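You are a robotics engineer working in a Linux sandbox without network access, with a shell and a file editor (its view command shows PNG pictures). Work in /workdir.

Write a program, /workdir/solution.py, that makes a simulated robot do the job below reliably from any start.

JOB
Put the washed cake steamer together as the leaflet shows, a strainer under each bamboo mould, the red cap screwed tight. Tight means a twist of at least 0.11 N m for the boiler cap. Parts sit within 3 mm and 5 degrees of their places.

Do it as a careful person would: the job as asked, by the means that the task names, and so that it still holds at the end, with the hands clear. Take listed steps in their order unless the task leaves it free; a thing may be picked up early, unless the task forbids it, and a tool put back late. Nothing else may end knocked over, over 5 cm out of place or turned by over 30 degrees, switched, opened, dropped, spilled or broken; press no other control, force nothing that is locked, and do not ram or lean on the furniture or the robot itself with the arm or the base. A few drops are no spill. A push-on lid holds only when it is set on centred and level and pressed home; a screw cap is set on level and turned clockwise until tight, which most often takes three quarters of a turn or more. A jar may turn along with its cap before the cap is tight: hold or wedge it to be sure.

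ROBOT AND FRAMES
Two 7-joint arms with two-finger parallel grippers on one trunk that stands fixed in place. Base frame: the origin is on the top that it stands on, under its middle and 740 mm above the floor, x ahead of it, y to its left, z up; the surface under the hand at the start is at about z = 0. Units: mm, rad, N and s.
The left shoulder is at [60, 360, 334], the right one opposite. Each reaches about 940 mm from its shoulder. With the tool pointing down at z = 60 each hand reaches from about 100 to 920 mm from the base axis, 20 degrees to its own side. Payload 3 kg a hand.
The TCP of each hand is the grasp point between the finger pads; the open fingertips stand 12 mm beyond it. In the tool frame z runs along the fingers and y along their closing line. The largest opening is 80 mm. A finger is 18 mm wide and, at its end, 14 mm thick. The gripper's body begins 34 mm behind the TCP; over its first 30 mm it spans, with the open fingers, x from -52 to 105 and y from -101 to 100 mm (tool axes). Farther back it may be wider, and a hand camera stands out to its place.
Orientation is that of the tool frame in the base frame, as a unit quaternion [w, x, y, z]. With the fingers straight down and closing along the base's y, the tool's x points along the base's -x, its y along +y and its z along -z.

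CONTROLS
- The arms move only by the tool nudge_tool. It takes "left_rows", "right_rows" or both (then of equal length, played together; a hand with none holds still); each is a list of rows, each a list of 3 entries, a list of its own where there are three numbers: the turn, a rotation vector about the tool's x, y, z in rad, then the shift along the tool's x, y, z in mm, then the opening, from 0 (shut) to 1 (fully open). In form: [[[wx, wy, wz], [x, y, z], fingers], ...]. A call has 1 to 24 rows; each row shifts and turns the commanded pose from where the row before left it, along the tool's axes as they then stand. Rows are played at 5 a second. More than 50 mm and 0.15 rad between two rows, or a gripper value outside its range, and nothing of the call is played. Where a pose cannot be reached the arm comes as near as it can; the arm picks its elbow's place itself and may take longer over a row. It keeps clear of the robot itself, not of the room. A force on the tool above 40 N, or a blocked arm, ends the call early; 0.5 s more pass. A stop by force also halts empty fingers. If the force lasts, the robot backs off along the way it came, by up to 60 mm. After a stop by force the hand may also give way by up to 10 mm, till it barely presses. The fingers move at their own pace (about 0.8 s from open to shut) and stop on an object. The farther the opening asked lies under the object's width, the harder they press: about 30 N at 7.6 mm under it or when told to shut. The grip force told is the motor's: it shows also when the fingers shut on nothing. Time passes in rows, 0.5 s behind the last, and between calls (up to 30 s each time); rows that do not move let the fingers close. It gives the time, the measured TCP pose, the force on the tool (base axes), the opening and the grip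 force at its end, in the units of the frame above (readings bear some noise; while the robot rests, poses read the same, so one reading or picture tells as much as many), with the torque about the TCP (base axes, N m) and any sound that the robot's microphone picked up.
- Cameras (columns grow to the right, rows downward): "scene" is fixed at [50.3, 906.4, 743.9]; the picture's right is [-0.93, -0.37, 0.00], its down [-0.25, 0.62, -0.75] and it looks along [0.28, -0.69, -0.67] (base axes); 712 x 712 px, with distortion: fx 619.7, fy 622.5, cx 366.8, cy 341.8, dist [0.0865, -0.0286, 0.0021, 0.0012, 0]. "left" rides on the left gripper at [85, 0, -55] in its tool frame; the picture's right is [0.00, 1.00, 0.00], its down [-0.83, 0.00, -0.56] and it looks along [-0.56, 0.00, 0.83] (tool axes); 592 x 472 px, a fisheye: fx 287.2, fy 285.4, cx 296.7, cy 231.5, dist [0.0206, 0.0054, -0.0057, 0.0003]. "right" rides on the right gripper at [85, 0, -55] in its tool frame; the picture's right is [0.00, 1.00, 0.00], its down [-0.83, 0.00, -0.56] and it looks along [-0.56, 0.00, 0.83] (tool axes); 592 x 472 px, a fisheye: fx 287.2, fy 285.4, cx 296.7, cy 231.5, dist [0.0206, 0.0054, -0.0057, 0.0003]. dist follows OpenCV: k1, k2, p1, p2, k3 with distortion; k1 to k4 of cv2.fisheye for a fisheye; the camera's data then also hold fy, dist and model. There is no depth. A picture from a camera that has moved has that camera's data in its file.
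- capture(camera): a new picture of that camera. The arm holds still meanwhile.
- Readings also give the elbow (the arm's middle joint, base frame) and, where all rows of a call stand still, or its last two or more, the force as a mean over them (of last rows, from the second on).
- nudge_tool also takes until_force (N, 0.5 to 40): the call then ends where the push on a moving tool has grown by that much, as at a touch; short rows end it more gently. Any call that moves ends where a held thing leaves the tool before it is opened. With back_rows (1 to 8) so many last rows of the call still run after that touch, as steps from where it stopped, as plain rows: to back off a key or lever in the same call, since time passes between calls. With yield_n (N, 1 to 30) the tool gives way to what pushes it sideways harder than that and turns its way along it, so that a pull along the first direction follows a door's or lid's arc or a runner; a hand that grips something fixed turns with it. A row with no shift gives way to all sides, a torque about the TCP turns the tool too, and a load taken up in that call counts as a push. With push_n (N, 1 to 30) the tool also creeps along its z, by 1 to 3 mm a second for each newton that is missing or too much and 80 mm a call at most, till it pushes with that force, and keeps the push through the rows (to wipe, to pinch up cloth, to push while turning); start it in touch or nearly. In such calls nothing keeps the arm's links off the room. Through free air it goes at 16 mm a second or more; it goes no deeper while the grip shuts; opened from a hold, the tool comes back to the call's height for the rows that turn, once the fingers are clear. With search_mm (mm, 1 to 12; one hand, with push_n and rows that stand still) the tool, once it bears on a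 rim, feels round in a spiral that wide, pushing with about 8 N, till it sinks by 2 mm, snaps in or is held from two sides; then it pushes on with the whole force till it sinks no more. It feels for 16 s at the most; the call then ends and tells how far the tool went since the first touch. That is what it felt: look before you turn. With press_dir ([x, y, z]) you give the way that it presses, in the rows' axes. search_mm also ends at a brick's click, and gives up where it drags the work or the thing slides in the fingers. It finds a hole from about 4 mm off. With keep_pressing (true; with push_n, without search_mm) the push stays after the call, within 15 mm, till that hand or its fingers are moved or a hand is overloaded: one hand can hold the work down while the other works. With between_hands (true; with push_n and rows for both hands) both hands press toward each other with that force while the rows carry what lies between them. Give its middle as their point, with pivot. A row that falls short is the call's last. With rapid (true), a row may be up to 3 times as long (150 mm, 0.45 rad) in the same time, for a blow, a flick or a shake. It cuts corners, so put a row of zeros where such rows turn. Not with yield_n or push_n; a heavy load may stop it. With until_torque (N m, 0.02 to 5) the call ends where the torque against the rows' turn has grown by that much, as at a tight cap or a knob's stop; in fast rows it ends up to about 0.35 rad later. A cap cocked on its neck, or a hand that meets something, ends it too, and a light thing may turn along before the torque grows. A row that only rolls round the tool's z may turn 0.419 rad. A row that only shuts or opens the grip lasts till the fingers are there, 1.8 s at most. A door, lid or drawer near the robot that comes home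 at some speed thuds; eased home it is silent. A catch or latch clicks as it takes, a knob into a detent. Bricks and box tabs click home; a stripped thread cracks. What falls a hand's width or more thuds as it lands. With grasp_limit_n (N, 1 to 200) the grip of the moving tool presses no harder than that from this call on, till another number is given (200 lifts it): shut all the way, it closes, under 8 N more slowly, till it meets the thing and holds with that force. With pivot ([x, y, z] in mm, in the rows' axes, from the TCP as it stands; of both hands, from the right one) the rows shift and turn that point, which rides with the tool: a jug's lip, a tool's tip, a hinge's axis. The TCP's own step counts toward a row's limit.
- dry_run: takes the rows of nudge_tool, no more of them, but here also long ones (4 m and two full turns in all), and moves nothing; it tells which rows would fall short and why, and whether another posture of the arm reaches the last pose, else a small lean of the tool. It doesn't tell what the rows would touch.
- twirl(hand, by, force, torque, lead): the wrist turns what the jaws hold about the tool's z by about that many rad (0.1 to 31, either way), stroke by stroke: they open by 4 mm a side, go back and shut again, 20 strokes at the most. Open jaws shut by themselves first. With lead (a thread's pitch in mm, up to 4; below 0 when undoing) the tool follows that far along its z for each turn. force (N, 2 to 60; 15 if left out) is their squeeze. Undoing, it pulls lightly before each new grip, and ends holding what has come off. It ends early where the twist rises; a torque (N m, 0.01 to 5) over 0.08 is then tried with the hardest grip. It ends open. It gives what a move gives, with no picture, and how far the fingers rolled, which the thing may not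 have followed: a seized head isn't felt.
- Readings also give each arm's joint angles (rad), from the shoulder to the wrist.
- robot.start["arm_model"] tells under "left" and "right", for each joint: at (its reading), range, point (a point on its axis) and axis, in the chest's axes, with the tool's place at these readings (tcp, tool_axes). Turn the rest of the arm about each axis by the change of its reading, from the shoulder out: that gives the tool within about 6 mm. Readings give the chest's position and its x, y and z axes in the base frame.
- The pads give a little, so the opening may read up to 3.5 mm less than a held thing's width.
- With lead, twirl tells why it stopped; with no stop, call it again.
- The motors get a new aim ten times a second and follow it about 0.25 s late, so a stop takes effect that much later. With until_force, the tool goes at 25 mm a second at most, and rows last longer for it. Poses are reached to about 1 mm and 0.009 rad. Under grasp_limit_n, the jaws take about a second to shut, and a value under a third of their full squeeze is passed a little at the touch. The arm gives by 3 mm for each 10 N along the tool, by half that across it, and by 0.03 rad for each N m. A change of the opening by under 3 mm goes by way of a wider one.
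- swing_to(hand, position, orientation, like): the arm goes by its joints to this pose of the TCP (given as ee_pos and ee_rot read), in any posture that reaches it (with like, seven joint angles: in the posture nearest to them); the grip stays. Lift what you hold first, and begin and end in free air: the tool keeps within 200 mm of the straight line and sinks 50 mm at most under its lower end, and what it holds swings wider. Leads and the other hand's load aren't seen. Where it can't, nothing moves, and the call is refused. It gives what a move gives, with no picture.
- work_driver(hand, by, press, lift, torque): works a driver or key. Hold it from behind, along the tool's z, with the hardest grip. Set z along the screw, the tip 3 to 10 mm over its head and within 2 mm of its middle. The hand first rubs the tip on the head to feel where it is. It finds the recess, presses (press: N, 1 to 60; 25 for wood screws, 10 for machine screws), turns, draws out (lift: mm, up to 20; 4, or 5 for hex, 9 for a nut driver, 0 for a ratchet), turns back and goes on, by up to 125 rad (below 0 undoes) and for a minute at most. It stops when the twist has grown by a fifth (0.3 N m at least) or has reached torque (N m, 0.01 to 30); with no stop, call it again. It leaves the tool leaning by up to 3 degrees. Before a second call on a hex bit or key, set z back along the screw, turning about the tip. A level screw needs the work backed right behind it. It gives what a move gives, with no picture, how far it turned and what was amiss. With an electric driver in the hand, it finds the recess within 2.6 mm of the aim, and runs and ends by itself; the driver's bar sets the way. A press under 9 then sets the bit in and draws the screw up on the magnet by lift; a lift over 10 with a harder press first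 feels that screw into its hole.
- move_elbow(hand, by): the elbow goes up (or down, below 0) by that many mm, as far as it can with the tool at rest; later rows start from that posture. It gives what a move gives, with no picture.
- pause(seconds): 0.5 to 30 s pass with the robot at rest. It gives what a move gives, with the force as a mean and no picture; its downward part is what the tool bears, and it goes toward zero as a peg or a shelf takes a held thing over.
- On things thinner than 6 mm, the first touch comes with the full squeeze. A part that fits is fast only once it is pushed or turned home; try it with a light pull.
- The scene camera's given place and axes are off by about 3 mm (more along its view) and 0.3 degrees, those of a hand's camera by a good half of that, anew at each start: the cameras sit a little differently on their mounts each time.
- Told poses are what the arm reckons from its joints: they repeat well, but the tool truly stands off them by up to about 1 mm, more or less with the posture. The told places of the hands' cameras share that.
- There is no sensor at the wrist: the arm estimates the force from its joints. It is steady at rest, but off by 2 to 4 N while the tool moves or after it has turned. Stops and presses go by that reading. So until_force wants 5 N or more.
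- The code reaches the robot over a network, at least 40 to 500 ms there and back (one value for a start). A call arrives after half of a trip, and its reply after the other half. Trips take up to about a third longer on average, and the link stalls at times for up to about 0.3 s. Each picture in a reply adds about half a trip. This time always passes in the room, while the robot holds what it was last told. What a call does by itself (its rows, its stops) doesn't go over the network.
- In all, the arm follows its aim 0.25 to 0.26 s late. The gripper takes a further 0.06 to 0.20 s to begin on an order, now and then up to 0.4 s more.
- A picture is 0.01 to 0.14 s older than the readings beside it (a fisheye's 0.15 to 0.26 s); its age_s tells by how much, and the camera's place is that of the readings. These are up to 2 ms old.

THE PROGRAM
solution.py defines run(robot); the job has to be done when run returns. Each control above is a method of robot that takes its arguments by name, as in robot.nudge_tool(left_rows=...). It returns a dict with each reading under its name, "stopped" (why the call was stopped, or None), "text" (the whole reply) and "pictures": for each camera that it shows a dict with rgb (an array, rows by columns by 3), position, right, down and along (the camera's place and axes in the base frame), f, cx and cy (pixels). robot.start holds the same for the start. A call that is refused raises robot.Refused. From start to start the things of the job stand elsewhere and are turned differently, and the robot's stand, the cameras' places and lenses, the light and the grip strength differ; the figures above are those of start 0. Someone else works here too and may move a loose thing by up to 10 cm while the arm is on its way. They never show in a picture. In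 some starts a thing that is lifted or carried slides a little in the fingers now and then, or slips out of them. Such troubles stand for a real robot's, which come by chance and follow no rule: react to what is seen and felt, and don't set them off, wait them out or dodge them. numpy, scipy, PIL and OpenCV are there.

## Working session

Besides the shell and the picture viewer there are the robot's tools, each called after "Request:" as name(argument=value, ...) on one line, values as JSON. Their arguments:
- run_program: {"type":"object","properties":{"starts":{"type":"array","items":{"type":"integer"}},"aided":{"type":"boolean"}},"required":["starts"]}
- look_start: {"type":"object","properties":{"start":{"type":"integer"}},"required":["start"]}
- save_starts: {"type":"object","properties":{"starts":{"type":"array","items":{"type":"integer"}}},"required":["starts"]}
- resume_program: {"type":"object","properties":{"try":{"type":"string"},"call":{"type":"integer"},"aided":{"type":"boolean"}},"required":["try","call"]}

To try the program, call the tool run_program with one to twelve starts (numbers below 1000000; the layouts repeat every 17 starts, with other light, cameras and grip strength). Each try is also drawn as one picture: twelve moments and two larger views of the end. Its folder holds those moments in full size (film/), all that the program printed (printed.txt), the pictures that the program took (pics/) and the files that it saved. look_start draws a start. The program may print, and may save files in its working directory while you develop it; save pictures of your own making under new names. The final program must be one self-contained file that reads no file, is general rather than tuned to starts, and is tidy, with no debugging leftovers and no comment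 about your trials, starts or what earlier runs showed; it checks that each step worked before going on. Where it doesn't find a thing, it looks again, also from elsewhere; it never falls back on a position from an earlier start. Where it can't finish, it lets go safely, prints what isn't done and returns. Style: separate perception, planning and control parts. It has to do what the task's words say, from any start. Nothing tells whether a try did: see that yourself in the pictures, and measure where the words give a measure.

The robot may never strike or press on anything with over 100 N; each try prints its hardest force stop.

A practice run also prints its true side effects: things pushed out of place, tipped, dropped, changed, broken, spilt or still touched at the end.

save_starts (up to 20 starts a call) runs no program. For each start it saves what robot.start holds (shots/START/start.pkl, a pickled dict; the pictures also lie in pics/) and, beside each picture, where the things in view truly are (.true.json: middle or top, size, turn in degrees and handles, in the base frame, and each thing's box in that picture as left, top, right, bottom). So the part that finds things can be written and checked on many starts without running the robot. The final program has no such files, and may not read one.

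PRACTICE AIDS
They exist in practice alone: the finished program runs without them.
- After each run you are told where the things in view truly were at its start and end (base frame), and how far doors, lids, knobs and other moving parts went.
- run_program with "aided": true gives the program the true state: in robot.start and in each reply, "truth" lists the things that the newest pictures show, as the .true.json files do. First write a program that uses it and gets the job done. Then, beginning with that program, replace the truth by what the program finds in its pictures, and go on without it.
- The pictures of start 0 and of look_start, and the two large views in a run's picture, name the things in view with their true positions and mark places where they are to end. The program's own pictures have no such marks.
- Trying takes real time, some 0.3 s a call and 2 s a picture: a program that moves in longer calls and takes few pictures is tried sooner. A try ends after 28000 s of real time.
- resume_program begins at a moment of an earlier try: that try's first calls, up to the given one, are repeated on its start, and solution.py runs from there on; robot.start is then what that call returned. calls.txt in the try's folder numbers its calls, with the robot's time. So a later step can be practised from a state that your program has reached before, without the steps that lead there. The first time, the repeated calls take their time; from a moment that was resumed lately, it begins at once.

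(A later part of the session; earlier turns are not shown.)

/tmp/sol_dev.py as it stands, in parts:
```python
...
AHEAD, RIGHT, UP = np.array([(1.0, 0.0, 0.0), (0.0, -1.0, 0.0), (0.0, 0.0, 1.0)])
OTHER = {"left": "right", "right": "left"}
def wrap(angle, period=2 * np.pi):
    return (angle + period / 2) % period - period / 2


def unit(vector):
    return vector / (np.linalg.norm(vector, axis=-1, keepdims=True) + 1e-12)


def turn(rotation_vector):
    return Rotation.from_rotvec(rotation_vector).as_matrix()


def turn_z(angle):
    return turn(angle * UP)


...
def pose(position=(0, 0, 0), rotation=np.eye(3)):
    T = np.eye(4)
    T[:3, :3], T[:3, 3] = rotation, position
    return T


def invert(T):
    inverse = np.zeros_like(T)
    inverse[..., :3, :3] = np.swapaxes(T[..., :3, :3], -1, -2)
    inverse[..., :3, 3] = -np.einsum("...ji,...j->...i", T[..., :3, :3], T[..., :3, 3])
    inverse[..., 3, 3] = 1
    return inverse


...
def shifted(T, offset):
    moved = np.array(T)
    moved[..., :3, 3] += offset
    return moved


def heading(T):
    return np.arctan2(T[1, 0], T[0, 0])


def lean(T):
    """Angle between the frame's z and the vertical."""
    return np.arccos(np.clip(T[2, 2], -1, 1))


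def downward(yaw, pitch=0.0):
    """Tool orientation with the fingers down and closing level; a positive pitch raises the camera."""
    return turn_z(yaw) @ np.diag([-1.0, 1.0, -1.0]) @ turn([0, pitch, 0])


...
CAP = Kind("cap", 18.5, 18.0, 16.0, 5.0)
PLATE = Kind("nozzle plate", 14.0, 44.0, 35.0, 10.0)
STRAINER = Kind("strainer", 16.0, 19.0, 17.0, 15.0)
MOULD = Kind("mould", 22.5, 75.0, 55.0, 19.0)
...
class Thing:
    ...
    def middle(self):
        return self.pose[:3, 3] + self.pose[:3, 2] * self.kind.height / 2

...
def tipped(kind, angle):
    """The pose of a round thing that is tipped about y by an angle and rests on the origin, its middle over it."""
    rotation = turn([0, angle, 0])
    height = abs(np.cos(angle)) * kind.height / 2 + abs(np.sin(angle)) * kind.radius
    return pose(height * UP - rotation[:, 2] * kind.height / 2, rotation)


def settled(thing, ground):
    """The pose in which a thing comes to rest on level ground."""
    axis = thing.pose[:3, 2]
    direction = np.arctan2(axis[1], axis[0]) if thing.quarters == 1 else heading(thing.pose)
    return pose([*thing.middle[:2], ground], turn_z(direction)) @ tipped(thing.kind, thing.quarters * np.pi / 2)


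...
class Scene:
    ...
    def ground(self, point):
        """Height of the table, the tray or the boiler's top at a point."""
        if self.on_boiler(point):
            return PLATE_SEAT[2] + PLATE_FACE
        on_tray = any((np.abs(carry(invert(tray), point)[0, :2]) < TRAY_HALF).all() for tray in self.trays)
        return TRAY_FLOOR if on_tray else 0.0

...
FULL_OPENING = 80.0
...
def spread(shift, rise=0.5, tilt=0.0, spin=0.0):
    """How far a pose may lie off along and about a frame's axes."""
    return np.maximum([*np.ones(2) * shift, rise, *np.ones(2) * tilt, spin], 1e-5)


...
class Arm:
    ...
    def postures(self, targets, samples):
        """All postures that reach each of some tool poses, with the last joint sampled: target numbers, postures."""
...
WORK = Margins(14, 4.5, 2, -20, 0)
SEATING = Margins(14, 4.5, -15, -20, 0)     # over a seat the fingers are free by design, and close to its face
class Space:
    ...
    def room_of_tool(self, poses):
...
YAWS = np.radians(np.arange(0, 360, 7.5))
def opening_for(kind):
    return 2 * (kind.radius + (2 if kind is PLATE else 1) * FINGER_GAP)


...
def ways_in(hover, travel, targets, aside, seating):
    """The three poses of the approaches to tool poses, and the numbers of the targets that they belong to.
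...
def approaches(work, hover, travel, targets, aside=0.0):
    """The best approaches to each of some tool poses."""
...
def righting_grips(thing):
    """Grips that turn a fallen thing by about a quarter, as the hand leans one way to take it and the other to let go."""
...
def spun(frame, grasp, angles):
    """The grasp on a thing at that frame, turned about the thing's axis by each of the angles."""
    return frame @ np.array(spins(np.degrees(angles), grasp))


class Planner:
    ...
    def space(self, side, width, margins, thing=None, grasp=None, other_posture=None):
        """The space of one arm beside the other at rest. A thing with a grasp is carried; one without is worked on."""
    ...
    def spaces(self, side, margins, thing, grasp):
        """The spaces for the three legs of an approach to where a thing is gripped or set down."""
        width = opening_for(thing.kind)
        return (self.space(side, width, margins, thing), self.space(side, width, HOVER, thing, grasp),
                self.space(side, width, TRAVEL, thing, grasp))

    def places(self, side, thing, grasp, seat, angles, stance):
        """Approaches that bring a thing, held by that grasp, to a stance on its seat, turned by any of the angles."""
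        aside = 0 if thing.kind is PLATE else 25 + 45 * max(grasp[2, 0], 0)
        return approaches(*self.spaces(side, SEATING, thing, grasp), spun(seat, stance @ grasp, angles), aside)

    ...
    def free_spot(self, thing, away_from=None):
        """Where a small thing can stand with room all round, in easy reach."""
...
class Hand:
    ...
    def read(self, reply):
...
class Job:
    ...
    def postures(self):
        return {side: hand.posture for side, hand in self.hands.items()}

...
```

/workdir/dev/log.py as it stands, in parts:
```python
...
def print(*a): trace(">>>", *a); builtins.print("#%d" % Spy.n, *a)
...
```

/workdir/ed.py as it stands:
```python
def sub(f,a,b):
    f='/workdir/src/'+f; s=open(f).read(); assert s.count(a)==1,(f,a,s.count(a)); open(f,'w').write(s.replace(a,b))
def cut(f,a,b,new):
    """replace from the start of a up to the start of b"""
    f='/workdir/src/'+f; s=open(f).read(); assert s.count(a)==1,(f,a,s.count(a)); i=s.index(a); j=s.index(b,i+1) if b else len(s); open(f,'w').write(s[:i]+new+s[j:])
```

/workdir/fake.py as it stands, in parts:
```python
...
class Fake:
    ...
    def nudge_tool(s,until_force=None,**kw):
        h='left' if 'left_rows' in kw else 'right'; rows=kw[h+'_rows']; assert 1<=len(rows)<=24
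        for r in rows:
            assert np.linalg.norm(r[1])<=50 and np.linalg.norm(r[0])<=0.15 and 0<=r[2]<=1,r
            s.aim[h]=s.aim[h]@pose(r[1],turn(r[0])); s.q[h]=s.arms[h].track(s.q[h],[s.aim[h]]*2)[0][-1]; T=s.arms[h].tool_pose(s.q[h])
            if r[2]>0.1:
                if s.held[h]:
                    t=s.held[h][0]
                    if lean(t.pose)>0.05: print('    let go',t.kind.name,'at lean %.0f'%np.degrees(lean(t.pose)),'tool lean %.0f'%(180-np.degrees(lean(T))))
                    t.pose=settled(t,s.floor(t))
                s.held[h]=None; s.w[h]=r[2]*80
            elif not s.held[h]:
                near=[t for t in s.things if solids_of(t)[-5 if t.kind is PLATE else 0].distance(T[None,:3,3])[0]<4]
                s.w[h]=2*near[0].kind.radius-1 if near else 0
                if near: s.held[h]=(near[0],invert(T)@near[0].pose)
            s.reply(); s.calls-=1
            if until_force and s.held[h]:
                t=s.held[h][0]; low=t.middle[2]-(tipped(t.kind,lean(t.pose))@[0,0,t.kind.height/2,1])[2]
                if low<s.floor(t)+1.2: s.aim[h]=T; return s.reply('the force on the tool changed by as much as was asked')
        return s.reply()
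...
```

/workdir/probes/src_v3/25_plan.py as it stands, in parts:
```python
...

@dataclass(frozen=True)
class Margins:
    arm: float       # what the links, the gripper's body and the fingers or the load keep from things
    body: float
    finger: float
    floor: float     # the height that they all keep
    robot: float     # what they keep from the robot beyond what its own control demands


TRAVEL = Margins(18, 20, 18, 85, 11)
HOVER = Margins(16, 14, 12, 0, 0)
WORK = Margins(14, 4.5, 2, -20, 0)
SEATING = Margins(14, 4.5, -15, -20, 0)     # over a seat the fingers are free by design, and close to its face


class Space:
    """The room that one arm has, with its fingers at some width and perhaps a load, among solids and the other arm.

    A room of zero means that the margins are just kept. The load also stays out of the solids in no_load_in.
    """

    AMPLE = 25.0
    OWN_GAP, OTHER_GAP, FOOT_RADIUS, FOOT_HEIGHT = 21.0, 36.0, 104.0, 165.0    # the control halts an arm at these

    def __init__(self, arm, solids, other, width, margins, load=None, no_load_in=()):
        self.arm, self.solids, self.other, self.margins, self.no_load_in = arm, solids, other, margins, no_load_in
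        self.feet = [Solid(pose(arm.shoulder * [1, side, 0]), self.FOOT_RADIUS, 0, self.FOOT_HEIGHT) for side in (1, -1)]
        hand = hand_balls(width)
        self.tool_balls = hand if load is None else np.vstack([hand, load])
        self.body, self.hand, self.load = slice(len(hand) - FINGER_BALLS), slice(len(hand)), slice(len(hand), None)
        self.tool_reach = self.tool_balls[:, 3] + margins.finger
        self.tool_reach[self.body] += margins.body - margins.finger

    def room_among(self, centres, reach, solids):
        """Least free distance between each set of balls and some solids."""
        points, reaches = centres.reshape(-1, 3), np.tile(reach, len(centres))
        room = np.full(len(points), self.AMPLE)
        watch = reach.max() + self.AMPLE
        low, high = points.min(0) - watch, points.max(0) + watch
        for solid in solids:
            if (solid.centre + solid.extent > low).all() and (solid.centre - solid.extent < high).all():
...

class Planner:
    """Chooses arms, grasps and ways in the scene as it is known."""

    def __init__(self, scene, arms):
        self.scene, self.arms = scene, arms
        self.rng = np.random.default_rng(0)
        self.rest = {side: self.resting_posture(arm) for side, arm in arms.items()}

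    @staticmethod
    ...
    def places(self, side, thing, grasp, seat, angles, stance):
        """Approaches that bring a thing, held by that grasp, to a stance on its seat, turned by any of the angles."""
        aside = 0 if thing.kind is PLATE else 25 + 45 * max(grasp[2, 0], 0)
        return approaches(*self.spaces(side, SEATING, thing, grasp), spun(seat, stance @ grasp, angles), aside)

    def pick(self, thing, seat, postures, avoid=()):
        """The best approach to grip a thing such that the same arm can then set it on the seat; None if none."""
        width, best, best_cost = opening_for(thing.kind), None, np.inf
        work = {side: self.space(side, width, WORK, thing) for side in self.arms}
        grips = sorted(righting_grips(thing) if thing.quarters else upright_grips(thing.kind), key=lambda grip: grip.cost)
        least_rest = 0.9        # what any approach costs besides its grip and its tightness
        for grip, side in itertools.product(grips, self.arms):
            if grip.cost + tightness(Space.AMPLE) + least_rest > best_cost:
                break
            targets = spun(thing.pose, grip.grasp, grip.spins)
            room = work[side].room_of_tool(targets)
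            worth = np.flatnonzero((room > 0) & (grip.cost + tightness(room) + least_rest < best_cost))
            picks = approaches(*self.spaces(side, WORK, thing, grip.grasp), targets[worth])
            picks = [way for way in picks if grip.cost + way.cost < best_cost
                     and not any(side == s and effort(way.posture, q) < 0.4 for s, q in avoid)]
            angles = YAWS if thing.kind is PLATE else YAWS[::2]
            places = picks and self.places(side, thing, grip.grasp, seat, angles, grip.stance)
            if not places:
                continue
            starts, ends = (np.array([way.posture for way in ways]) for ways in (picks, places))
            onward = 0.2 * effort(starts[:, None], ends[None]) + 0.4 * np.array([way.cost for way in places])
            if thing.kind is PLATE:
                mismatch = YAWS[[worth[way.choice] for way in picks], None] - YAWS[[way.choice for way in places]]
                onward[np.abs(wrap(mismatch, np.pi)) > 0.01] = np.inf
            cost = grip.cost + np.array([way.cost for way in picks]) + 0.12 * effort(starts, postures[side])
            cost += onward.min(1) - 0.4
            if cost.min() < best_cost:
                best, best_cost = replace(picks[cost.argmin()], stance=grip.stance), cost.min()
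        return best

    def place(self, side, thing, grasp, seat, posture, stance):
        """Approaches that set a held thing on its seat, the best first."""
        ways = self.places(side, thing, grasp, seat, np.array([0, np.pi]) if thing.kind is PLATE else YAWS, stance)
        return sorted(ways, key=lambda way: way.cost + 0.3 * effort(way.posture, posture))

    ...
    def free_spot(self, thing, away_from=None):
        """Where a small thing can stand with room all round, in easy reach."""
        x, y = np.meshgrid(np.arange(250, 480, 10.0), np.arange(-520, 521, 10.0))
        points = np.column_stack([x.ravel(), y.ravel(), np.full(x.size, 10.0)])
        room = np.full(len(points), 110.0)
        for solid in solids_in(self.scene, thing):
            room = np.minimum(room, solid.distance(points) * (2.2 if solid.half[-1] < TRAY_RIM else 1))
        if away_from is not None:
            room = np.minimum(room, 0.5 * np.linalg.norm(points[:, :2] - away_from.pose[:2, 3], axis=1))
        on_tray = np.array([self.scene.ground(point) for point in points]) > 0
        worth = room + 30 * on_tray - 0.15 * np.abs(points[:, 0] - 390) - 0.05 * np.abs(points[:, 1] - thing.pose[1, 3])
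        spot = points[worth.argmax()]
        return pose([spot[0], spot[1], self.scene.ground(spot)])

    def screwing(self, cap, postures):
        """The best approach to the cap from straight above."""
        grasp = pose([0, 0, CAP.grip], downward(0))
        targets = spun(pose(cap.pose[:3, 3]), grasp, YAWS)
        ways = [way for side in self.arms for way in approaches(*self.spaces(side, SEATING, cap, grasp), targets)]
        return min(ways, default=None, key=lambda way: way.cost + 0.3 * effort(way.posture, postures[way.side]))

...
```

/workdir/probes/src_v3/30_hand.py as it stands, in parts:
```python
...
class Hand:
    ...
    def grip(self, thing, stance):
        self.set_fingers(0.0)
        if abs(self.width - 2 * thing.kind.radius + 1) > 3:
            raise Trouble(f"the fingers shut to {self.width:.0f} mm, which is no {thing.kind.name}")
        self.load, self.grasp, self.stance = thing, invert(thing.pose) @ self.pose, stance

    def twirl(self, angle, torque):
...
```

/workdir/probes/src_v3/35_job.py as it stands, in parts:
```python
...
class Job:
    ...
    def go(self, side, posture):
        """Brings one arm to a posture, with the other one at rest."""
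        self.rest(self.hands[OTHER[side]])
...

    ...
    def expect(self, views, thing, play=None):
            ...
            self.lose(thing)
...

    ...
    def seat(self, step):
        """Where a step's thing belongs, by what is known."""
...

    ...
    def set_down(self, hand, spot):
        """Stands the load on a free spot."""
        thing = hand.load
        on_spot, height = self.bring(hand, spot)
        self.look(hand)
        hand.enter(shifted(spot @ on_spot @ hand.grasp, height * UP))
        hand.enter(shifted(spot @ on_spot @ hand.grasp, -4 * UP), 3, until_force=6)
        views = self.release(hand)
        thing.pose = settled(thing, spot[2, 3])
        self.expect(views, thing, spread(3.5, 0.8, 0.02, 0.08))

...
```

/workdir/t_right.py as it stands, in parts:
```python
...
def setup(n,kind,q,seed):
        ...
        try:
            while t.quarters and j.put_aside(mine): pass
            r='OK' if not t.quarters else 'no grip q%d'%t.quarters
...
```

```bash
cd /workdir && export OMP_NUM_THREADS=1 OPENBLAS_NUM_THREADS=1; cat > t_right2.py <<'EOF'
import sys; A=sys.argv
from t_right import *
kind={'c':CAP,'s':STRAINER,'m':MOULD}[A[1]]; q=int(A[2])
for n in map(int,A[3:]):
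    f,j,t,mine=setup(n,kind,q,n); P=j.planner; spot=P.free_spot(mine); print(n,mine.middle,'spot',spot[:3,3])
    for g in righting_grips(mine):
        T=spun(mine.pose,g.grasp,g.spins); E=spot@g.stance@g.grasp
        pitch=lambda T: np.degrees(np.arctan2(T[2,0],-T[2,2]))
        out='pitch %.0f -> %.0f '%(pitch(T[0]),pitch(E))
        for side in OTHER:
            w,h,tr=P.spaces(side,WORK,mine,g.grasp); r=w.room_of_tool(T)
            c,_=ways_in(h,tr,T,0,False); _,qq=w.arm.postures(T,48)
            ws=P.spaces(side,SEATING,mine,g.grasp)[0]
            out+=' | %s room %.1f ways %d ik %d picks %d endroom %.1f places %d'%(side,r.max(),len(c),len(qq),len(approaches(w,h,tr,T)),ws.room_of_tool(spun(spot,g.stance@g.grasp,YAWS)).max(),len(P.places(side,mine,g.grasp,spot,YAWS[::2],g.stance)))
        print('  ',out)
EOF
python3 t_right2.py s 1 0 ; python3 t_right2.py m 1 1
```

```text
0 [260.5 314.7  20. ] spot [390. 320.   4.]
   pitch -48 -> 39  | left room -34.2 ways 1 ik 5 picks 0 endroom 16.2 places 85 | right room -34.2 ways 0 ik 7 picks 0 endroom 16.2 places 14
   pitch -42 -> 39  | left room -31.1 ways 1 ik 23 picks 0 endroom 17.7 places 86 | right room -31.1 ways 0 ik 9 picks 0 endroom 17.7 places 15
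   pitch -42 -> 46  | left room -31.1 ways 1 ik 23 picks 0 endroom 7.7 places 86 | right room -31.1 ways 0 ik 9 picks 0 endroom 7.7 places 15
   pitch -29 -> 39  | left room -20.8 ways 1 ik 45 picks 0 endroom 20.2 places 87 | right room -20.8 ways 1 ik 33 picks 0 endroom 20.2 places 16
   pitch -29 -> 46  | left room -20.8 ways 1 ik 45 picks 0 endroom 10.7 places 83 | right room -20.8 ways 1 ik 33 picks 0 endroom 10.7 places 16
   pitch -29 -> 51  | left room -20.8 ways 1 ik 45 picks 0 endroom 3.7 places 73 | right room -20.8 ways 1 ik 33 picks 0 endroom 3.7 places 9
   pitch -29 -> 61  | left room -20.8 ways 1 ik 45 picks 0 endroom -10.5 places 0 | right room -20.8 ways 1 ik 33 picks 0 endroom -10.5 places 0
   pitch -23 -> 46  | left room -14.5 ways 1 ik 42 picks 0 endroom 11.7 places 84 | right room -14.5 ways 1 ik 23 picks 0 endroom 11.7 places 16
   pitch -23 -> 51  | left room -14.5 ways 1 ik 42 picks 0 endroom 5.0 places 73 | right room -14.5 ways 1 ik 23 picks 0 endroom 5.0 places 11
   pitch -23 -> 61  | left room -14.5 ways 1 ik 42 picks 0 endroom -8.9 places 0 | right room -14.5 ways 1 ik 23 picks 0 endroom -8.9 places 0
   pitch -16 -> 61  | left room -6.0 ways 1 ik 42 picks 0 endroom -7.3 places 0 | right room -6.0 ways 1 ik 21 picks 0 endroom -7.3 places 0
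   pitch -16 -> 69  | left room -6.0 ways 1 ik 42 picks 0 endroom -18.2 places 0 | right room -6.0 ways 1 ik 21 picks 0 endroom -18.2 places 0
   pitch 39 -> -48  | left room -29.1 ways 1 ik 29 picks 0 endroom -28.4 places 0 | right room -29.1 ways 0 ik 16 picks 0 endroom -28.4 places 0
   pitch 39 -> -42  | left room -29.1 ways 1 ik 29 picks 0 endroom -15.6 places 0 | right room -29.1 ways 0 ik 16 picks 0 endroom -15.6 places 0
   pitch 39 -> -29  | left room -29.1 ways 1 ik 29 picks 0 endroom 12.1 places 83 | right room -29.1 ways 0 ik 16 picks 0 endroom 12.1 places 35
   pitch 46 -> -42  | left room -33.3 ways 1 ik 11 picks 0 endroom -17.3 places 0 | right room -33.3 ways 0 ik 16 picks 0 endroom -17.3 places 0
   pitch 46 -> -29  | left room -33.3 ways 1 ik 11 picks 0 endroom 10.9 places 83 | right room -33.3 ways 0 ik 16 picks 0 endroom 10.9 places 33
   pitch 46 -> -23  | left room -33.3 ways 1 ik 11 picks 0 endroom 23.6 places 76 | right room -33.3 ways 0 ik 16 picks 0 endroom 23.6 places 61
   pitch 51 -> -29  | left room -35.5 ways 1 ik 11 picks 0 endroom 9.8 places 83 | right room -35.5 ways 0 ik 21 picks 0 endroom 9.8 places 33
   pitch 51 -> -23  | left room -35.5 ways 1 ik 11 picks 0 endroom 22.7 places 74 | right room -35.5 ways 0 ik 21 picks 0 endroom 22.7 places 60
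   pitch 61 -> -29  | left room -38.2 ways 1 ik 20 picks 0 endroom 7.3 places 82 | right room -38.2 ways 0 ik 23 picks 0 endroom 7.3 places 31
   pitch 61 -> -23  | left room -38.2 ways 1 ik 20 picks 0 endroom 20.5 places 76 | right room -38.2 ways 0 ik 23 picks 0 endroom 20.5 places 60
   pitch 61 -> -16  | left room -38.2 ways 1 ik 20 picks 0 endroom 25.0 places 76 | right room -38.2 ways 0 ik 23 picks 0 endroom 25.0 places 68
   pitch 69 -> -16  | left room -39.3 ways 1 ik 38 picks 0 endroom 25.0 places 71 | right room -39.3 ways 0 ik 22 picks 0 endroom 25.0 places 68
1 [ 342.  -214.1   26.5] spot [ 390. -220.    4.]
   pitch -48 -> 39  | left room -23.7 ways 1 ik 11 picks 0 endroom 25.0 places 20 | right room -23.7 ways 1 ik 22 picks 0 endroom 25.0 places 54
   pitch -42 -> 39  | left room -13.2 ways 1 ik 12 picks 0 endroom 25.0 places 25 | right room -13.2 ways 1 ik 22 picks 0 endroom 25.0 places 61
   pitch -42 -> 46  | left room -13.2 ways 1 ik 12 picks 0 endroom 25.0 places 9 | right room -13.2 ways 1 ik 22 picks 0 endroom 25.0 places 30
   pitch -29 -> 51  | left room -9.2 ways 1 ik 14 picks 0 endroom 25.0 places 0 | right room -9.2 ways 1 ik 22 picks 0 endroom 25.0 places 20
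   pitch -29 -> 61  | left room -9.2 ways 1 ik 14 picks 0 endroom 25.0 places 0 | right room -9.2 ways 1 ik 22 picks 0 endroom 25.0 places 20
   pitch -23 -> 61  | left room -8.2 ways 1 ik 15 picks 0 endroom 25.0 places 0 | right room -8.2 ways 1 ik 22 picks 0 endroom 25.0 places 20
   pitch -16 -> 69  | left room -7.0 ways 1 ik 15 picks 0 endroom 20.2 places 0 | right room -7.0 ways 1 ik 21 picks 0 endroom 20.2 places 11
   pitch 39 -> -48  | left room -12.6 ways 1 ik 16 picks 0 endroom 9.9 places 5 | right room -12.6 ways 1 ik 28 picks 0 endroom 9.9 places 29
   pitch 39 -> -42  | left room -12.6 ways 1 ik 16 picks 0 endroom 23.0 places 22 | right room -12.6 ways 1 ik 28 picks 0 endroom 23.0 places 42
   pitch 46 -> -42  | left room -13.9 ways 1 ik 14 picks 0 endroom 20.9 places 19 | right room -13.9 ways 1 ik 26 picks 0 endroom 20.9 places 39
   pitch 51 -> -29  | left room -14.8 ways 1 ik 9 picks 0 endroom 25.0 places 62 | right room -14.8 ways 1 ik 26 picks 0 endroom 25.0 places 39
   pitch 61 -> -29  | left room -15.2 ways 1 ik 10 picks 0 endroom 25.0 places 53 | right room -15.2 ways 1 ik 26 picks 0 endroom 25.0 places 37
   pitch 61 -> -23  | left room -15.2 ways 1 ik 10 picks 0 endroom 25.0 places 74 | right room -15.2 ways 1 ik 26 picks 0 endroom 25.0 places 37
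   pitch 69 -> -16  | left room -14.0 ways 1 ik 10 picks 0 endroom 25.0 places 76 | right room -14.0 ways 1 ik 26 picks 0 endroom 25.0 places 38
```

```bash
cd /workdir && export OMP_NUM_THREADS=1 OPENBLAS_NUM_THREADS=1; cat > t_right3.py <<'EOF'
import sys; A=sys.argv
from t_right import *
for kind in (STRAINER,MOULD,CAP):
  R=[]
  for n in range(102):
    f,j,t,mine=setup(n,kind,1,n); P=j.planner; L=settled(mine,j.scene.ground(mine.middle))
    side='left' if mine.middle[1]>-100 else 'right'; d=np.arctan2(L[1,2],L[0,2])
    w=P.space(side,opening_for(kind),WORK,mine); ax=L[:3,2]
    def room(w,T): return w.room_of_tool(np.array(T)).max()>0
    at=L[:3,3]+ax*kind.grip
    now=room(w,[mine.pose@g.grasp for g in righting_grips(mine)])
    lo=-8 if kind is not MOULD else -6
    near=room(w,[pose(at,downward(d+np.pi,np.radians(p))) for p in (-6,-16,-29)]+[pose(at,downward(d,np.radians(p))) for p in (24,39,46)])
    anyp=room(w,[pose(mine.middle+ax*o,downward(d+y,np.radians(p))) for p in (-29,-16,0,16,32,46) for y in (0,np.pi) for o in ((-25,0,25) if kind is MOULD else (0,))])
    roll=room(w,[pose(mine.middle+ax*o,turn(ax*r)@downward(d+y,np.radians(p))) for p in (-29,-16,0,16,32,46) for y in (0,np.pi) for r in (-.3,-.15,0,.15,.3) for o in ((-25,0,25) if kind is MOULD else (0,))])
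    skew=room(w,[pose(mine.middle+ax*o,downward(d+y+r,np.radians(p))) for p in (-29,-16,0,16,32,46) for y in (0,np.pi) for r in (-.3,-.15,0,.15,.3) for o in ((-25,0,25) if kind is MOULD else (0,))])
    w2=P.space(side,min(80,kind.height+13),WORK,mine)
    ends=room(w2,[pose(mine.middle+UP*(kind.radius-5),downward(d+y,np.radians(p))) for p in (-29,-16,0,16,32,46) for y in (np.pi/2,-np.pi/2)])
    R.append([now,near,anyp,roll,skew,ends,anyp or ends])
  print(kind.name,'now near any roll skew ends any|ends',np.mean(R,0)*100)
EOF
python3 t_right3.py
```

```text
strainer now near any roll skew ends any|ends [40.2 47.1 66.7 70.6 76.5 58.8 85.3]
mould now near any roll skew ends any|ends [47.1 53.9 84.3 90.2 88.2 78.4 98. ]
cap now near any roll skew ends any|ends [29.4 36.3 52.9 65.7 72.5 49.  70.6]
```

```bash
cd /workdir && export OMP_NUM_THREADS=1 OPENBLAS_NUM_THREADS=1; python3 - <<'EOF'
from ed import *
cut('25_plan.py','@dataclass\nclass Grip','class Planner','''@dataclass
class Grip:
    grasp: np.ndarray       # the tool's pose in the frame of the thing that it holds
    tools: np.ndarray       # the tool's poses in that frame from which the fingers may shut on it
    stance: np.ndarray      # the thing's pose over its seat when it is let go
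    cost: float


def spun(grasp, angles):
    """A pose turned about its parent's z by each of the angles."""
    return np.array([pose(rotation=turn_z(angle)) for angle in angles]) @ grasp


def upright_grips(kind):
    """Leaning, off-centre and shallow grips are second best."""
    if kind is PLATE:
        styles = itertools.product((0, 10, -10, 20, 30), [0], [0])
    else:
        styles = itertools.product((0, 8, -8, 16, -16, -23, -29, 24, 32, 39, 46, 51), (0, -5, 5), (0, 4))
    for pitch, ahead, higher in styles:
        grasp = pose([ahead, 0, kind.grip + higher], downward(0, np.radians(pitch)))
        yield Grip(grasp, spun(grasp, YAWS), pose(), max(0.035 * pitch, -0.05 * pitch) + 0.14 * abs(ahead) + 0.15 * higher)


def fallen_grips(thing):
    """Grips that turn a fallen thing by about a quarter, as the hand leans one way to take it and the other to let go.

    As a last choice a lying thing is only carried to where there is room for that. The fingers may meet it askew.
    """
    kind, lying = thing.kind, thing.quarters == 1
    spin = pose(rotation=turn_z(heading(invert(thing.pose) @ settled(thing, 0)) * lying))
    level = spin @ invert(tipped(kind, thing.quarters * np.pi / 2))       # the ground under it, in its frame
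    least = 80 if kind is MOULD else 58 if lying else 75
    pitches = (-48, -42, -29, -23, -16, -8, 0, 24, 32, 39, 46, 51, 61, 69)
    styles = [(first, np.pi * (second > first), abs(first - second), kind.grip if lying else kind.height - kind.grip)
              for first, second in itertools.permutations(pitches, 2) if least <= abs(first - second) <= 90]
    if lying:
        heights = (37, 20, 55) if kind is MOULD else [kind.height / 2]
        styles += itertools.product((0, -16, -29, 16, 32, 46), (0, np.pi), [0], heights)
    for pitch, yaw, angle, height in styles:
        grasp = pose(height * UP, level[:3, :3] @ downward(yaw, np.radians(pitch)))
        pivot = pose(grasp[:3, 3], level[:3, :3])
        tools = pivot @ spun(invert(pivot) @ grasp, (0, -0.15, 0.15, -0.3, 0.3) if lying else YAWS)
        stance = tipped(kind, thing.quarters * np.pi / 2 - np.radians(angle)) @ invert(spin)
        yield Grip(grasp, tools, stance, 0.06 * (90 - angle) + 0.02 * abs(pitch))


def turns_on_seat(kind, stance):
    """The angles by which a thing may be turned on its seat. One that is laid down points about along the seat's x."""
    if kind is PLATE:
        return np.array([0, np.pi])
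    return YAWS[np.abs(wrap(YAWS)) < 0.6] if lean(stance) > np.pi / 4 else YAWS


''')
sub('25_plan.py','spun(seat, stance @ grasp, angles), aside)','seat @ spun(stance @ grasp, angles), aside)')
sub('25_plan.py','righting_grips(thing) if','fallen_grips(thing) if')
sub('25_plan.py','targets = spun(thing.pose, grip.grasp, grip.spins)','targets = thing.pose @ grip.tools')
sub('25_plan.py','angles = YAWS if thing.kind is PLATE else YAWS[::2]','angles = YAWS if thing.kind is PLATE else turns_on_seat(thing.kind, grip.stance)[::2]')
sub('25_plan.py','np.array([0, np.pi]) if thing.kind is PLATE else YAWS, stance)','turns_on_seat(thing.kind, stance), stance)')
sub('25_plan.py','targets = spun(pose(cap.pose[:3, 3]), grasp, YAWS)','targets = shifted(spun(grasp, YAWS), cap.pose[:3, 3])')
sub('25_plan.py','''        spot = points[worth.argmax()]
        return pose([spot[0], spot[1], self.scene.ground(spot)])
''','''        spot = points[worth.argmax()]
        spots = shifted(spun(pose(), YAWS[::2]), [*spot[:2], self.scene.ground(spot)])
        leaning = [spots @ pose(40 * UP, downward(0, pitch)) for pitch in (0.8, 0.4, -0.4)]
        space = self.space("left" if spot[1] > 0 else "right", FULL_OPENING, HOVER, thing)
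        return spots[sum(space.room_of_tool(tools) for tools in leaning).argmax()]
''')
sub('25_plan.py','"""Where a small thing can stand with room all round, in easy reach."""','"""Where a small thing can stand with room all round, in easy reach; with x where a hand can lean best."""')
sub('30_hand.py','''        self.load, self.grasp, self.stance = thing, invert(thing.pose) @ self.pose, stance
''','''        at, across = invert(self.pose) @ thing.pose, np.array([0, 1, 0])
        square = turn(np.cross(at[:3, 2], unit(at[:3, 2] * (1 - across))))       # the pads turn it square to them
        self.load, self.grasp, self.stance = thing, invert(pose(rotation=square) @ at), stance
''')
sub('35_job.py','self.expect(views, thing, spread(3.5, 0.8, 0.02, 0.08))','self.expect(views, thing, spread(5, 0.8, 0.02, 0.08))')
EOF
sed -i 's/while t.quarters and j.put_aside(mine): pass/for _ in range(5):\n                if not (t.quarters and j.put_aside(mine)): break/' t_right.py
(python3 t_right.py m 1 0 17 > my/r_m.txt 2>&1 &); python3 t_right.py s 1 0 17; sleep 5; cat my/r_m.txt
```

```text
    let go strainer at lean 32 tool lean 51
0 [260.5 314.7  20. ] dir 0 gap 132 OK 3s
1 [213.4 108.8  16. ] dir 10 gap 42 no grip q1 1s
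2 [225.1  11.8  16. ] dir 115 gap 30 no grip q1 1s
    let go strainer at lean 22 tool lean 29
3 [169.7 533.   16. ] dir 0 gap 251 OK 3s
    let go strainer at lean 90 tool lean 0
    let go strainer at lean 28 tool lean 29
4 [310.7 240.3  20. ] dir 0 gap 80 OK 6s
5 [233.6 101.1  16. ] dir -36 gap 22 no grip q1 1s
    let go strainer at lean 27 tool lean 46
6 [271.3 324.9  20. ] dir 0 gap 57 OK 3s
    let go strainer at lean 90 tool lean 32
    let go strainer at lean 23 tool lean 51
7 [ 470.2 -122.9   16. ] dir 0 gap 55 OK 5s
    let go strainer at lean 90 tool lean 0
    let go strainer at lean 28 tool lean 29
8 [256.7 233.6  20. ] dir 0 gap 74 OK 4s
    let go strainer at lean 90 tool lean 0
    let go strainer at lean 32 tool lean 39
9 [ 170.5 -101.7   16. ] dir 0 gap 54 OK 4s
    let go strainer at lean 22 tool lean 29
10 [290.8 267.5  20. ] dir 0 gap 108 OK 3s
    let go strainer at lean 23 tool lean 51
11 [301.2 194.7  20. ] dir 0 gap 150 OK 2s
    let go strainer at lean 23 tool lean 51
12 [227.  105.6  20. ] dir 0 gap 149 OK 3s
    let go strainer at lean 16 tool lean 51
13 [492.6  59.   20. ] dir 0 gap 75 OK 3s
14 [225.4 160.6  16. ] dir 11 gap 30 no grip q1 1s
15 [205.8 151.   16. ] dir -8 gap 49 no grip q1 1s
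    let go strainer at lean 31 tool lean 51
16 [385.5  69.7  20. ] dir 0 gap 110 OK 2s
12 of 17
    let go mould at lean 90 tool lean 0
    let go mould at lean 5 tool lean 69
0 [ 435.  -193.7   26.5] dir 0 gap 86 OK 3s
    let go mould at lean 90 tool lean 16
    let go mould at lean 13 tool lean 48
1 [ 342.  -214.1   26.5] dir 0 gap 104 OK 3s
    let go mould at lean 90 tool lean 16
    let go mould at lean 17 tool lean 48
2 [ 170.4 -112.    22.5] dir 0 gap 85 OK 4s
    let go mould at lean 90 tool lean 0
    let go mould at lean 13 tool lean 51
3 [ 226.  -195.2   26.5] dir 0 gap 90 OK 2s
    let go mould at lean 90 tool lean 0
    let go mould at lean 13 tool lean 51
4 [ 273.9 -256.4   26.5] dir 0 gap 56 OK 2s
    let go mould at lean 5 tool lean 69
5 [ 391.5 -279.8   26.5] dir 0 gap 63 OK 1s
    let go mould at lean 18 tool lean 69
6 [ 472.7 -225.7   26.5] dir 0 gap 105 OK 1s
    let go mould at lean 90 tool lean 16
    let go mould at lean 18 tool lean 69
7 [ 407.5 -495.7   26.5] dir 0 gap 65 OK 2s
    let go mould at lean 17 tool lean 42
8 [ 371.8 -250.3   26.5] dir 0 gap 55 OK 1s
    let go mould at lean 18 tool lean 69
9 [ 442.8 -395.6   26.5] dir 0 gap 120 OK 1s
    let go mould at lean 90 tool lean 16
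    let go mould at lean 90 tool lean 0
    let go mould at lean 10 tool lean 69
10 [512.1 -12.4  22.5] dir 0 gap 45 OK 3s
    let go mould at lean 17 tool lean 42
11 [ 211.7 -501.7   26.5] dir 0 gap 44 OK 1s
    let go mould at lean 90 tool lean 32
    let go mould at lean 90 tool lean 32
    let go mould at lean 17 tool lean 42
12 [ 449.1 -470.4   26.5] dir 0 gap 37 OK 5s
    let go mould at lean 90 tool lean 0
    let go mould at lean 18 tool lean 69
13 [ 478.1 -213.    22.5] dir 0 gap 63 OK 2s
    let go mould at lean 90 tool lean 0
    let go mould at lean 20 tool lean 48
14 [ 429.8 -340.4   26.5] dir 0 gap 72 OK 2s
    let go mould at lean 9 tool lean 61
15 [ 480.7 -191.4   26.5] dir 0 gap 70 OK 1s
    let go mould at lean 10 tool lean 61
16 [ 216.6 -563.3   26.5] dir 0 gap 136 OK 1s
17 of 17
```

```bash
cd /workdir && export OMP_NUM_THREADS=1 OPENBLAS_NUM_THREADS=1; python3 - <<'EOF'
from ed import *
sub('25_plan.py','''        tools = pivot @ spun(invert(pivot) @ grasp, (0, -0.15, 0.15, -0.3, 0.3) if lying else YAWS)
        stance = tipped(kind, thing.quarters * np.pi / 2 - np.radians(angle)) @ invert(spin)
        yield Grip(grasp, tools, stance, 0.06 * (90 - angle) + 0.02 * abs(pitch))
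''','''        stance = tipped(kind, thing.quarters * np.pi / 2 - np.radians(angle)) @ invert(spin)
        for extra, skews in enumerate([[0], [-0.3, -0.15, 0.15, 0.3]] if lying else [YAWS]):
            tools = pivot @ spun(invert(pivot) @ grasp, skews)
            yield Grip(grasp, tools, stance, 0.06 * (90 - angle) + 0.02 * abs(pitch) + 2 * extra)
''')
s=open('fake.py').read()
s=s.replace("if near: s.held[h]=(near[0],invert(T)@near[0].pose)","""if near:
                    at=invert(T)@near[0].pose; s.held[h]=(near[0],pose(rotation=turn(np.cross(at[:3,2],unit(at[:3,2]*[1,0,1]))))@at)""")
open('fake.py','w').write(s)
EOF
(python3 t_right.py c 2 0 12 > my/r_m.txt 2>&1 &); python3 t_right.py s 2 0 12; sleep 15; cat my/r_m.txt
```

```text
0 [195.1 282.   13.5] dir 53 gap 136 no way to bring the strainer to its place 2s
1 [213.4 108.8   9.5] dir 98 gap 42 no way to bring the strainer to its place 2s
2 [225.1  11.8   9.5] dir -67 gap 30 no way to bring the strainer to its place 1s
3 [169.7 533.    9.5] dir 71 gap 251 no way to bring the strainer to its place 1s
4 [310.7 240.3  13.5] dir 17 gap 80 no way to bring the strainer to its place 2s
5 [233.6 101.1   9.5] dir 87 gap 22 no way to bring the strainer to its place 1s
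    let go strainer at lean 105 tool lean 32
    let go strainer at lean 16 tool lean 51
6 [271.3 324.9  13.5] dir 0 gap 57 OK 6s
7 [ 470.2 -122.9    9.5] dir -33 gap 55 no way to bring the strainer to its place 1s
8 [256.7 233.6  13.5] dir -46 gap 74 no grip q2 2s
9 [ 170.5 -101.7    9.5] dir -41 gap 54 no grip q2 2s
10 [290.8 267.5  13.5] dir -15 gap 108 no grip q2 3s
11 [301.2 194.7  13.5] dir 62 gap 150 no way to bring the strainer to its place 4s
1 of 12
0 [181.1 -79.9   9. ] dir 153 gap 74 no grip q2 2s
1 [445.2   0.8   9. ] dir 113 gap 30 no grip q2 1s
2 [ 212.5 -167.4    9. ] dir -143 gap 43 no grip q2 1s
3 [ 284.9 -238.8   13. ] dir 41 gap 50 no grip q2 1s
4 [ 292.5 -244.3   13. ] dir 138 gap 72 no grip q2 2s
5 [ 348.3 -130.7    9. ] dir -115 gap 21 no grip q2 0s
6 [ 353.5 -215.5   13. ] dir -117 gap 97 no grip q2 2s
7 [ 445.2 -215.6    9. ] dir -178 gap 30 no grip q2 1s
8 [ 220.3 -189.7   13. ] dir -46 gap 87 no grip q2 2s
9 [ 217.3 -170.9    9. ] dir -41 gap 38 no grip q2 1s
    let go cap at lean 105 tool lean 35
    let go cap at lean 23 tool lean 51
10 [ 296.  -311.4   13. ] dir 0 gap 82 OK 5s
11 [ 411.9 -528.6   13. ] dir 53 gap 64 no grip q2 1s
1 of 12
```

```bash
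cd /workdir && export OMP_NUM_THREADS=1 OPENBLAS_NUM_THREADS=1; python3 - <<'EOF'
from ed import *
sub('25_plan.py','''                best, best_cost = replace(picks[cost.argmin()], stance=grip.stance), cost.min()
''','''                best, best_cost = replace(picks[cost.argmin()], stance=grip.stance), cost.min()
                if thing.quarters == 2:
                    best.stance = grip.stance @ grip.grasp @ invert(grip.tools[worth[best.choice]])
''')
sub('25_plan.py','kind.grip if lying else kind.height - kind.grip)','kind.grip if lying else -1)')
EOF
(python3 t_right.py c 2 0 12 > my/r_m.txt 2>&1 &); python3 t_right.py s 2 0 12 | grep -v "let go"; sleep 15; grep -v "let go" my/r_m.txt; python3 t_right2.py c 2 6 2>&1 | head
```

```text
0 [195.1 282.   13.5] dir 0 gap 136 OK 5s
1 [213.4 108.8   9.5] dir 10 gap 42 no grip q2 2s
2 [225.1  11.8   9.5] dir 115 gap 30 no grip q2 1s
3 [169.7 533.    9.5] dir 0 gap 251 OK 4s
4 [310.7 240.3  13.5] dir -87 gap 80 no grip q2 2s
5 [233.6 101.1   9.5] dir -36 gap 22 no grip q2 1s
6 [271.3 324.9  13.5] dir 0 gap 57 OK 6s
7 [ 470.2 -122.9    9.5] dir -178 gap 55 no grip q2 1s
8 [256.7 233.6  13.5] dir -46 gap 74 no grip q2 2s
9 [ 170.5 -101.7    9.5] dir -41 gap 54 no grip q2 2s
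10 [290.8 267.5  13.5] dir -15 gap 108 no grip q2 3s
11 [301.2 194.7  13.5] dir 0 gap 150 OK 7s
4 of 12
0 [181.1 -79.9   9. ] dir 153 gap 74 no grip q2 2s
1 [445.2   0.8   9. ] dir 113 gap 30 no grip q2 1s
2 [ 212.5 -167.4    9. ] dir -143 gap 43 no grip q2 1s
3 [ 284.9 -238.8   13. ] dir 41 gap 50 no grip q2 1s
4 [ 292.5 -244.3   13. ] dir 138 gap 72 no grip q2 2s
5 [ 348.3 -130.7    9. ] dir -115 gap 21 no grip q2 1s
6 [ 353.5 -215.5   13. ] dir -117 gap 97 no grip q2 2s
7 [ 445.2 -215.6    9. ] dir -178 gap 30 no grip q2 1s
8 [ 220.3 -189.7   13. ] dir -46 gap 87 no grip q2 2s
9 [ 217.3 -170.9    9. ] dir -41 gap 38 no grip q2 1s
10 [ 296.  -311.4   13. ] dir 0 gap 82 OK 5s
11 [ 411.9 -528.6   13. ] dir 53 gap 64 no grip q2 1s
1 of 12
6 [ 353.5 -215.5   13. ] spot [ 330. -220.    4.]
Traceback (most recent call last):
  File "/workdir/t_right2.py", line 6, in <module>
    for g in righting_grips(mine):
             ^^^^^^^^^^^^^^
NameError: name 'righting_grips' is not defined. Did you mean: 'upright_grips'?
```

```bash
cd /workdir && export OMP_NUM_THREADS=1 OPENBLAS_NUM_THREADS=1; sed -i 's/righting_grips/fallen_grips/; s/T=spun(mine.pose,g.grasp,g.spins)/T=mine.pose@g.tools/; s/spun(spot,g.stance@g.grasp,YAWS)/spot@spun(g.stance@g.grasp,turns_on_seat(kind,g.stance))/; s/spot,YAWS\[::2\]/spot,turns_on_seat(kind,g.stance)[::2]/; s/spot\[:3,3\])/spot[:3,3],np.degrees(heading(spot)))/' t_right2.py;  python3 t_right2.py c 2 6 2>&1 | head -20;  python3 t_right2.py s 2 10 2>&1 | head -20
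```

```text
6 [ 353.5 -215.5   13. ] spot [ 330. -220.    4.] -135.0
   pitch -48 -> 32  | left room -27.2 ways 48 ik 659 picks 0 endroom 8.9 places 0 | right room -27.2 ways 48 ik 1181 picks 0 endroom 8.9 places 0
   pitch -48 -> 39  | left room -27.2 ways 48 ik 659 picks 0 endroom -3.2 places 0 | right room -27.2 ways 48 ik 1181 picks 0 endroom -3.2 places 0
   pitch -42 -> 39  | left room -15.9 ways 48 ik 701 picks 0 endroom -1.8 places 0 | right room -15.9 ways 48 ik 1214 picks 0 endroom -1.8 places 0
   pitch -42 -> 46  | left room -15.9 ways 48 ik 701 picks 0 endroom -16.3 places 0 | right room -15.9 ways 48 ik 1214 picks 0 endroom -16.3 places 0
   pitch -29 -> 46  | left room 9.3 ways 48 ik 739 picks 25 endroom -13.0 places 0 | right room 9.3 ways 48 ik 1459 picks 24 endroom -13.0 places 0
   pitch -29 -> 51  | left room 9.3 ways 48 ik 739 picks 25 endroom -19.6 places 0 | right room 9.3 ways 48 ik 1459 picks 24 endroom -19.6 places 0
   pitch -29 -> 61  | left room 9.3 ways 48 ik 739 picks 25 endroom -24.6 places 0 | right room 9.3 ways 48 ik 1459 picks 24 endroom -24.6 places 0
   pitch -23 -> 61  | left room 19.4 ways 48 ik 834 picks 34 endroom -22.8 places 0 | right room 19.4 ways 48 ik 1442 picks 20 endroom -22.8 places 0
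   pitch -16 -> 61  | left room 24.7 ways 48 ik 817 picks 55 endroom -22.3 places 0 | right room 24.7 ways 48 ik 1323 picks 18 endroom -22.3 places 0
   pitch -16 -> 69  | left room 24.7 ways 48 ik 817 picks 55 endroom -34.0 places 0 | right room 24.7 ways 48 ik 1323 picks 18 endroom -34.0 places 0
   pitch -8 -> 69  | left room 25.0 ways 48 ik 812 picks 72 endroom -33.9 places 0 | right room 25.0 ways 48 ik 927 picks 23 endroom -33.9 places 0
   pitch 32 -> -48  | left room 25.0 ways 48 ik 786 picks 55 endroom -24.7 places 0 | right room 25.0 ways 48 ik 1684 picks 47 endroom -24.7 places 0
   pitch 39 -> -48  | left room 17.4 ways 48 ik 888 picks 14 endroom -26.7 places 0 | right room 17.4 ways 48 ik 1510 picks 7 endroom -26.7 places 0
   pitch 39 -> -42  | left room 17.4 ways 48 ik 888 picks 14 endroom -13.6 places 0 | right room 17.4 ways 48 ik 1510 picks 7 endroom -13.6 places 0
   pitch 46 -> -42  | left room 9.1 ways 48 ik 832 picks 1 endroom -15.7 places 0 | right room 9.1 ways 48 ik 1454 picks 0 endroom -15.7 places 0
   pitch 46 -> -29  | left room 9.1 ways 48 ik 832 picks 1 endroom -5.0 places 0 | right room 9.1 ways 48 ik 1454 picks 0 endroom -5.0 places 0
   pitch 51 -> -29  | left room 3.2 ways 48 ik 772 picks 0 endroom -5.4 places 0 | right room 3.2 ways 48 ik 1432 picks 0 endroom -5.4 places 0
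   pitch 61 -> -29  | left room -8.5 ways 48 ik 587 picks 0 endroom -6.1 places 0 | right room -8.5 ways 48 ik 1624 picks 0 endroom -6.1 places 0
   pitch 61 -> -23  | left room -8.5 ways 48 ik 587 picks 0 endroom -2.0 places 0 | right room -8.5 ways 48 ik 1624 picks 0 endroom -2.0 places 0
10 [290.8 267.5  13.5] spot [390. 270.   4.] 119.99999999999999
   pitch -48 -> 32  | left room -26.2 ways 48 ik 1219 picks 0 endroom 8.5 places 0 | right room -26.2 ways 48 ik 653 picks 0 endroom 8.5 places 0
   pitch -48 -> 39  | left room -26.2 ways 48 ik 1219 picks 0 endroom 4.0 places 0 | right room -26.2 ways 48 ik 653 picks 0 endroom 4.0 places 0
   pitch -42 -> 39  | left room -14.9 ways 48 ik 1188 picks 0 endroom 4.1 places 0 | right room -14.9 ways 48 ik 670 picks 0 endroom 4.1 places 0
   pitch -42 -> 46  | left room -14.9 ways 48 ik 1188 picks 0 endroom -3.1 places 0 | right room -14.9 ways 48 ik 670 picks 0 endroom -3.1 places 0
   pitch -29 -> 46  | left room 10.3 ways 48 ik 1323 picks 30 endroom 0.8 places 0 | right room 10.3 ways 48 ik 730 picks 39 endroom 0.8 places 0
   pitch -29 -> 51  | left room 10.3 ways 48 ik 1323 picks 30 endroom -6.5 places 0 | right room 10.3 ways 48 ik 730 picks 39 endroom -6.5 places 0
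   pitch -29 -> 61  | left room 10.3 ways 48 ik 1323 picks 30 endroom -15.3 places 0 | right room 10.3 ways 48 ik 730 picks 39 endroom -15.3 places 0
   pitch -23 -> 61  | left room 22.0 ways 48 ik 1401 picks 23 endroom -15.2 places 0 | right room 22.0 ways 48 ik 832 picks 54 endroom -15.2 places 0
   pitch -16 -> 61  | left room 25.0 ways 48 ik 1440 picks 0 endroom -15.0 places 0 | right room 25.0 ways 48 ik 787 picks 76 endroom -15.0 places 0
   pitch -16 -> 69  | left room 25.0 ways 48 ik 1440 picks 0 endroom -19.8 places 0 | right room 25.0 ways 48 ik 787 picks 76 endroom -19.8 places 0
   pitch -8 -> 69  | left room 25.0 ways 48 ik 1263 picks 0 endroom -19.6 places 0 | right room 25.0 ways 48 ik 781 picks 104 endroom -19.6 places 0
   pitch 32 -> -48  | left room 25.0 ways 48 ik 1387 picks 43 endroom -27.0 places 0 | right room 25.0 ways 48 ik 754 picks 36 endroom -27.0 places 0
   pitch 39 -> -48  | left room 18.4 ways 48 ik 1364 picks 43 endroom -29.2 places 0 | right room 18.4 ways 48 ik 752 picks 21 endroom -29.2 places 0
   pitch 39 -> -42  | left room 18.4 ways 48 ik 1364 picks 43 endroom -15.9 places 0 | right room 18.4 ways 48 ik 752 picks 21 endroom -15.9 places 0
   pitch 46 -> -42  | left room 10.1 ways 48 ik 1431 picks 44 endroom -18.2 places 0 | right room 10.1 ways 48 ik 810 picks 9 endroom -18.2 places 0
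   pitch 46 -> -29  | left room 10.1 ways 48 ik 1431 picks 44 endroom 1.2 places 0 | right room 10.1 ways 48 ik 810 picks 9 endroom 1.2 places 0
   pitch 51 -> -29  | left room 4.2 ways 48 ik 1478 picks 51 endroom 1.3 places 0 | right room 4.2 ways 48 ik 764 picks 6 endroom 1.3 places 0
   pitch 61 -> -29  | left room -7.5 ways 48 ik 1479 picks 0 endroom 1.3 places 0 | right room -7.5 ways 48 ik 563 picks 0 endroom 1.3 places 0
   pitch 61 -> -23  | left room -7.5 ways 48 ik 1479 picks 0 endroom 5.0 places 2 | right room -7.5 ways 48 ik 563 picks 0 endroom 5.0 places 6
```

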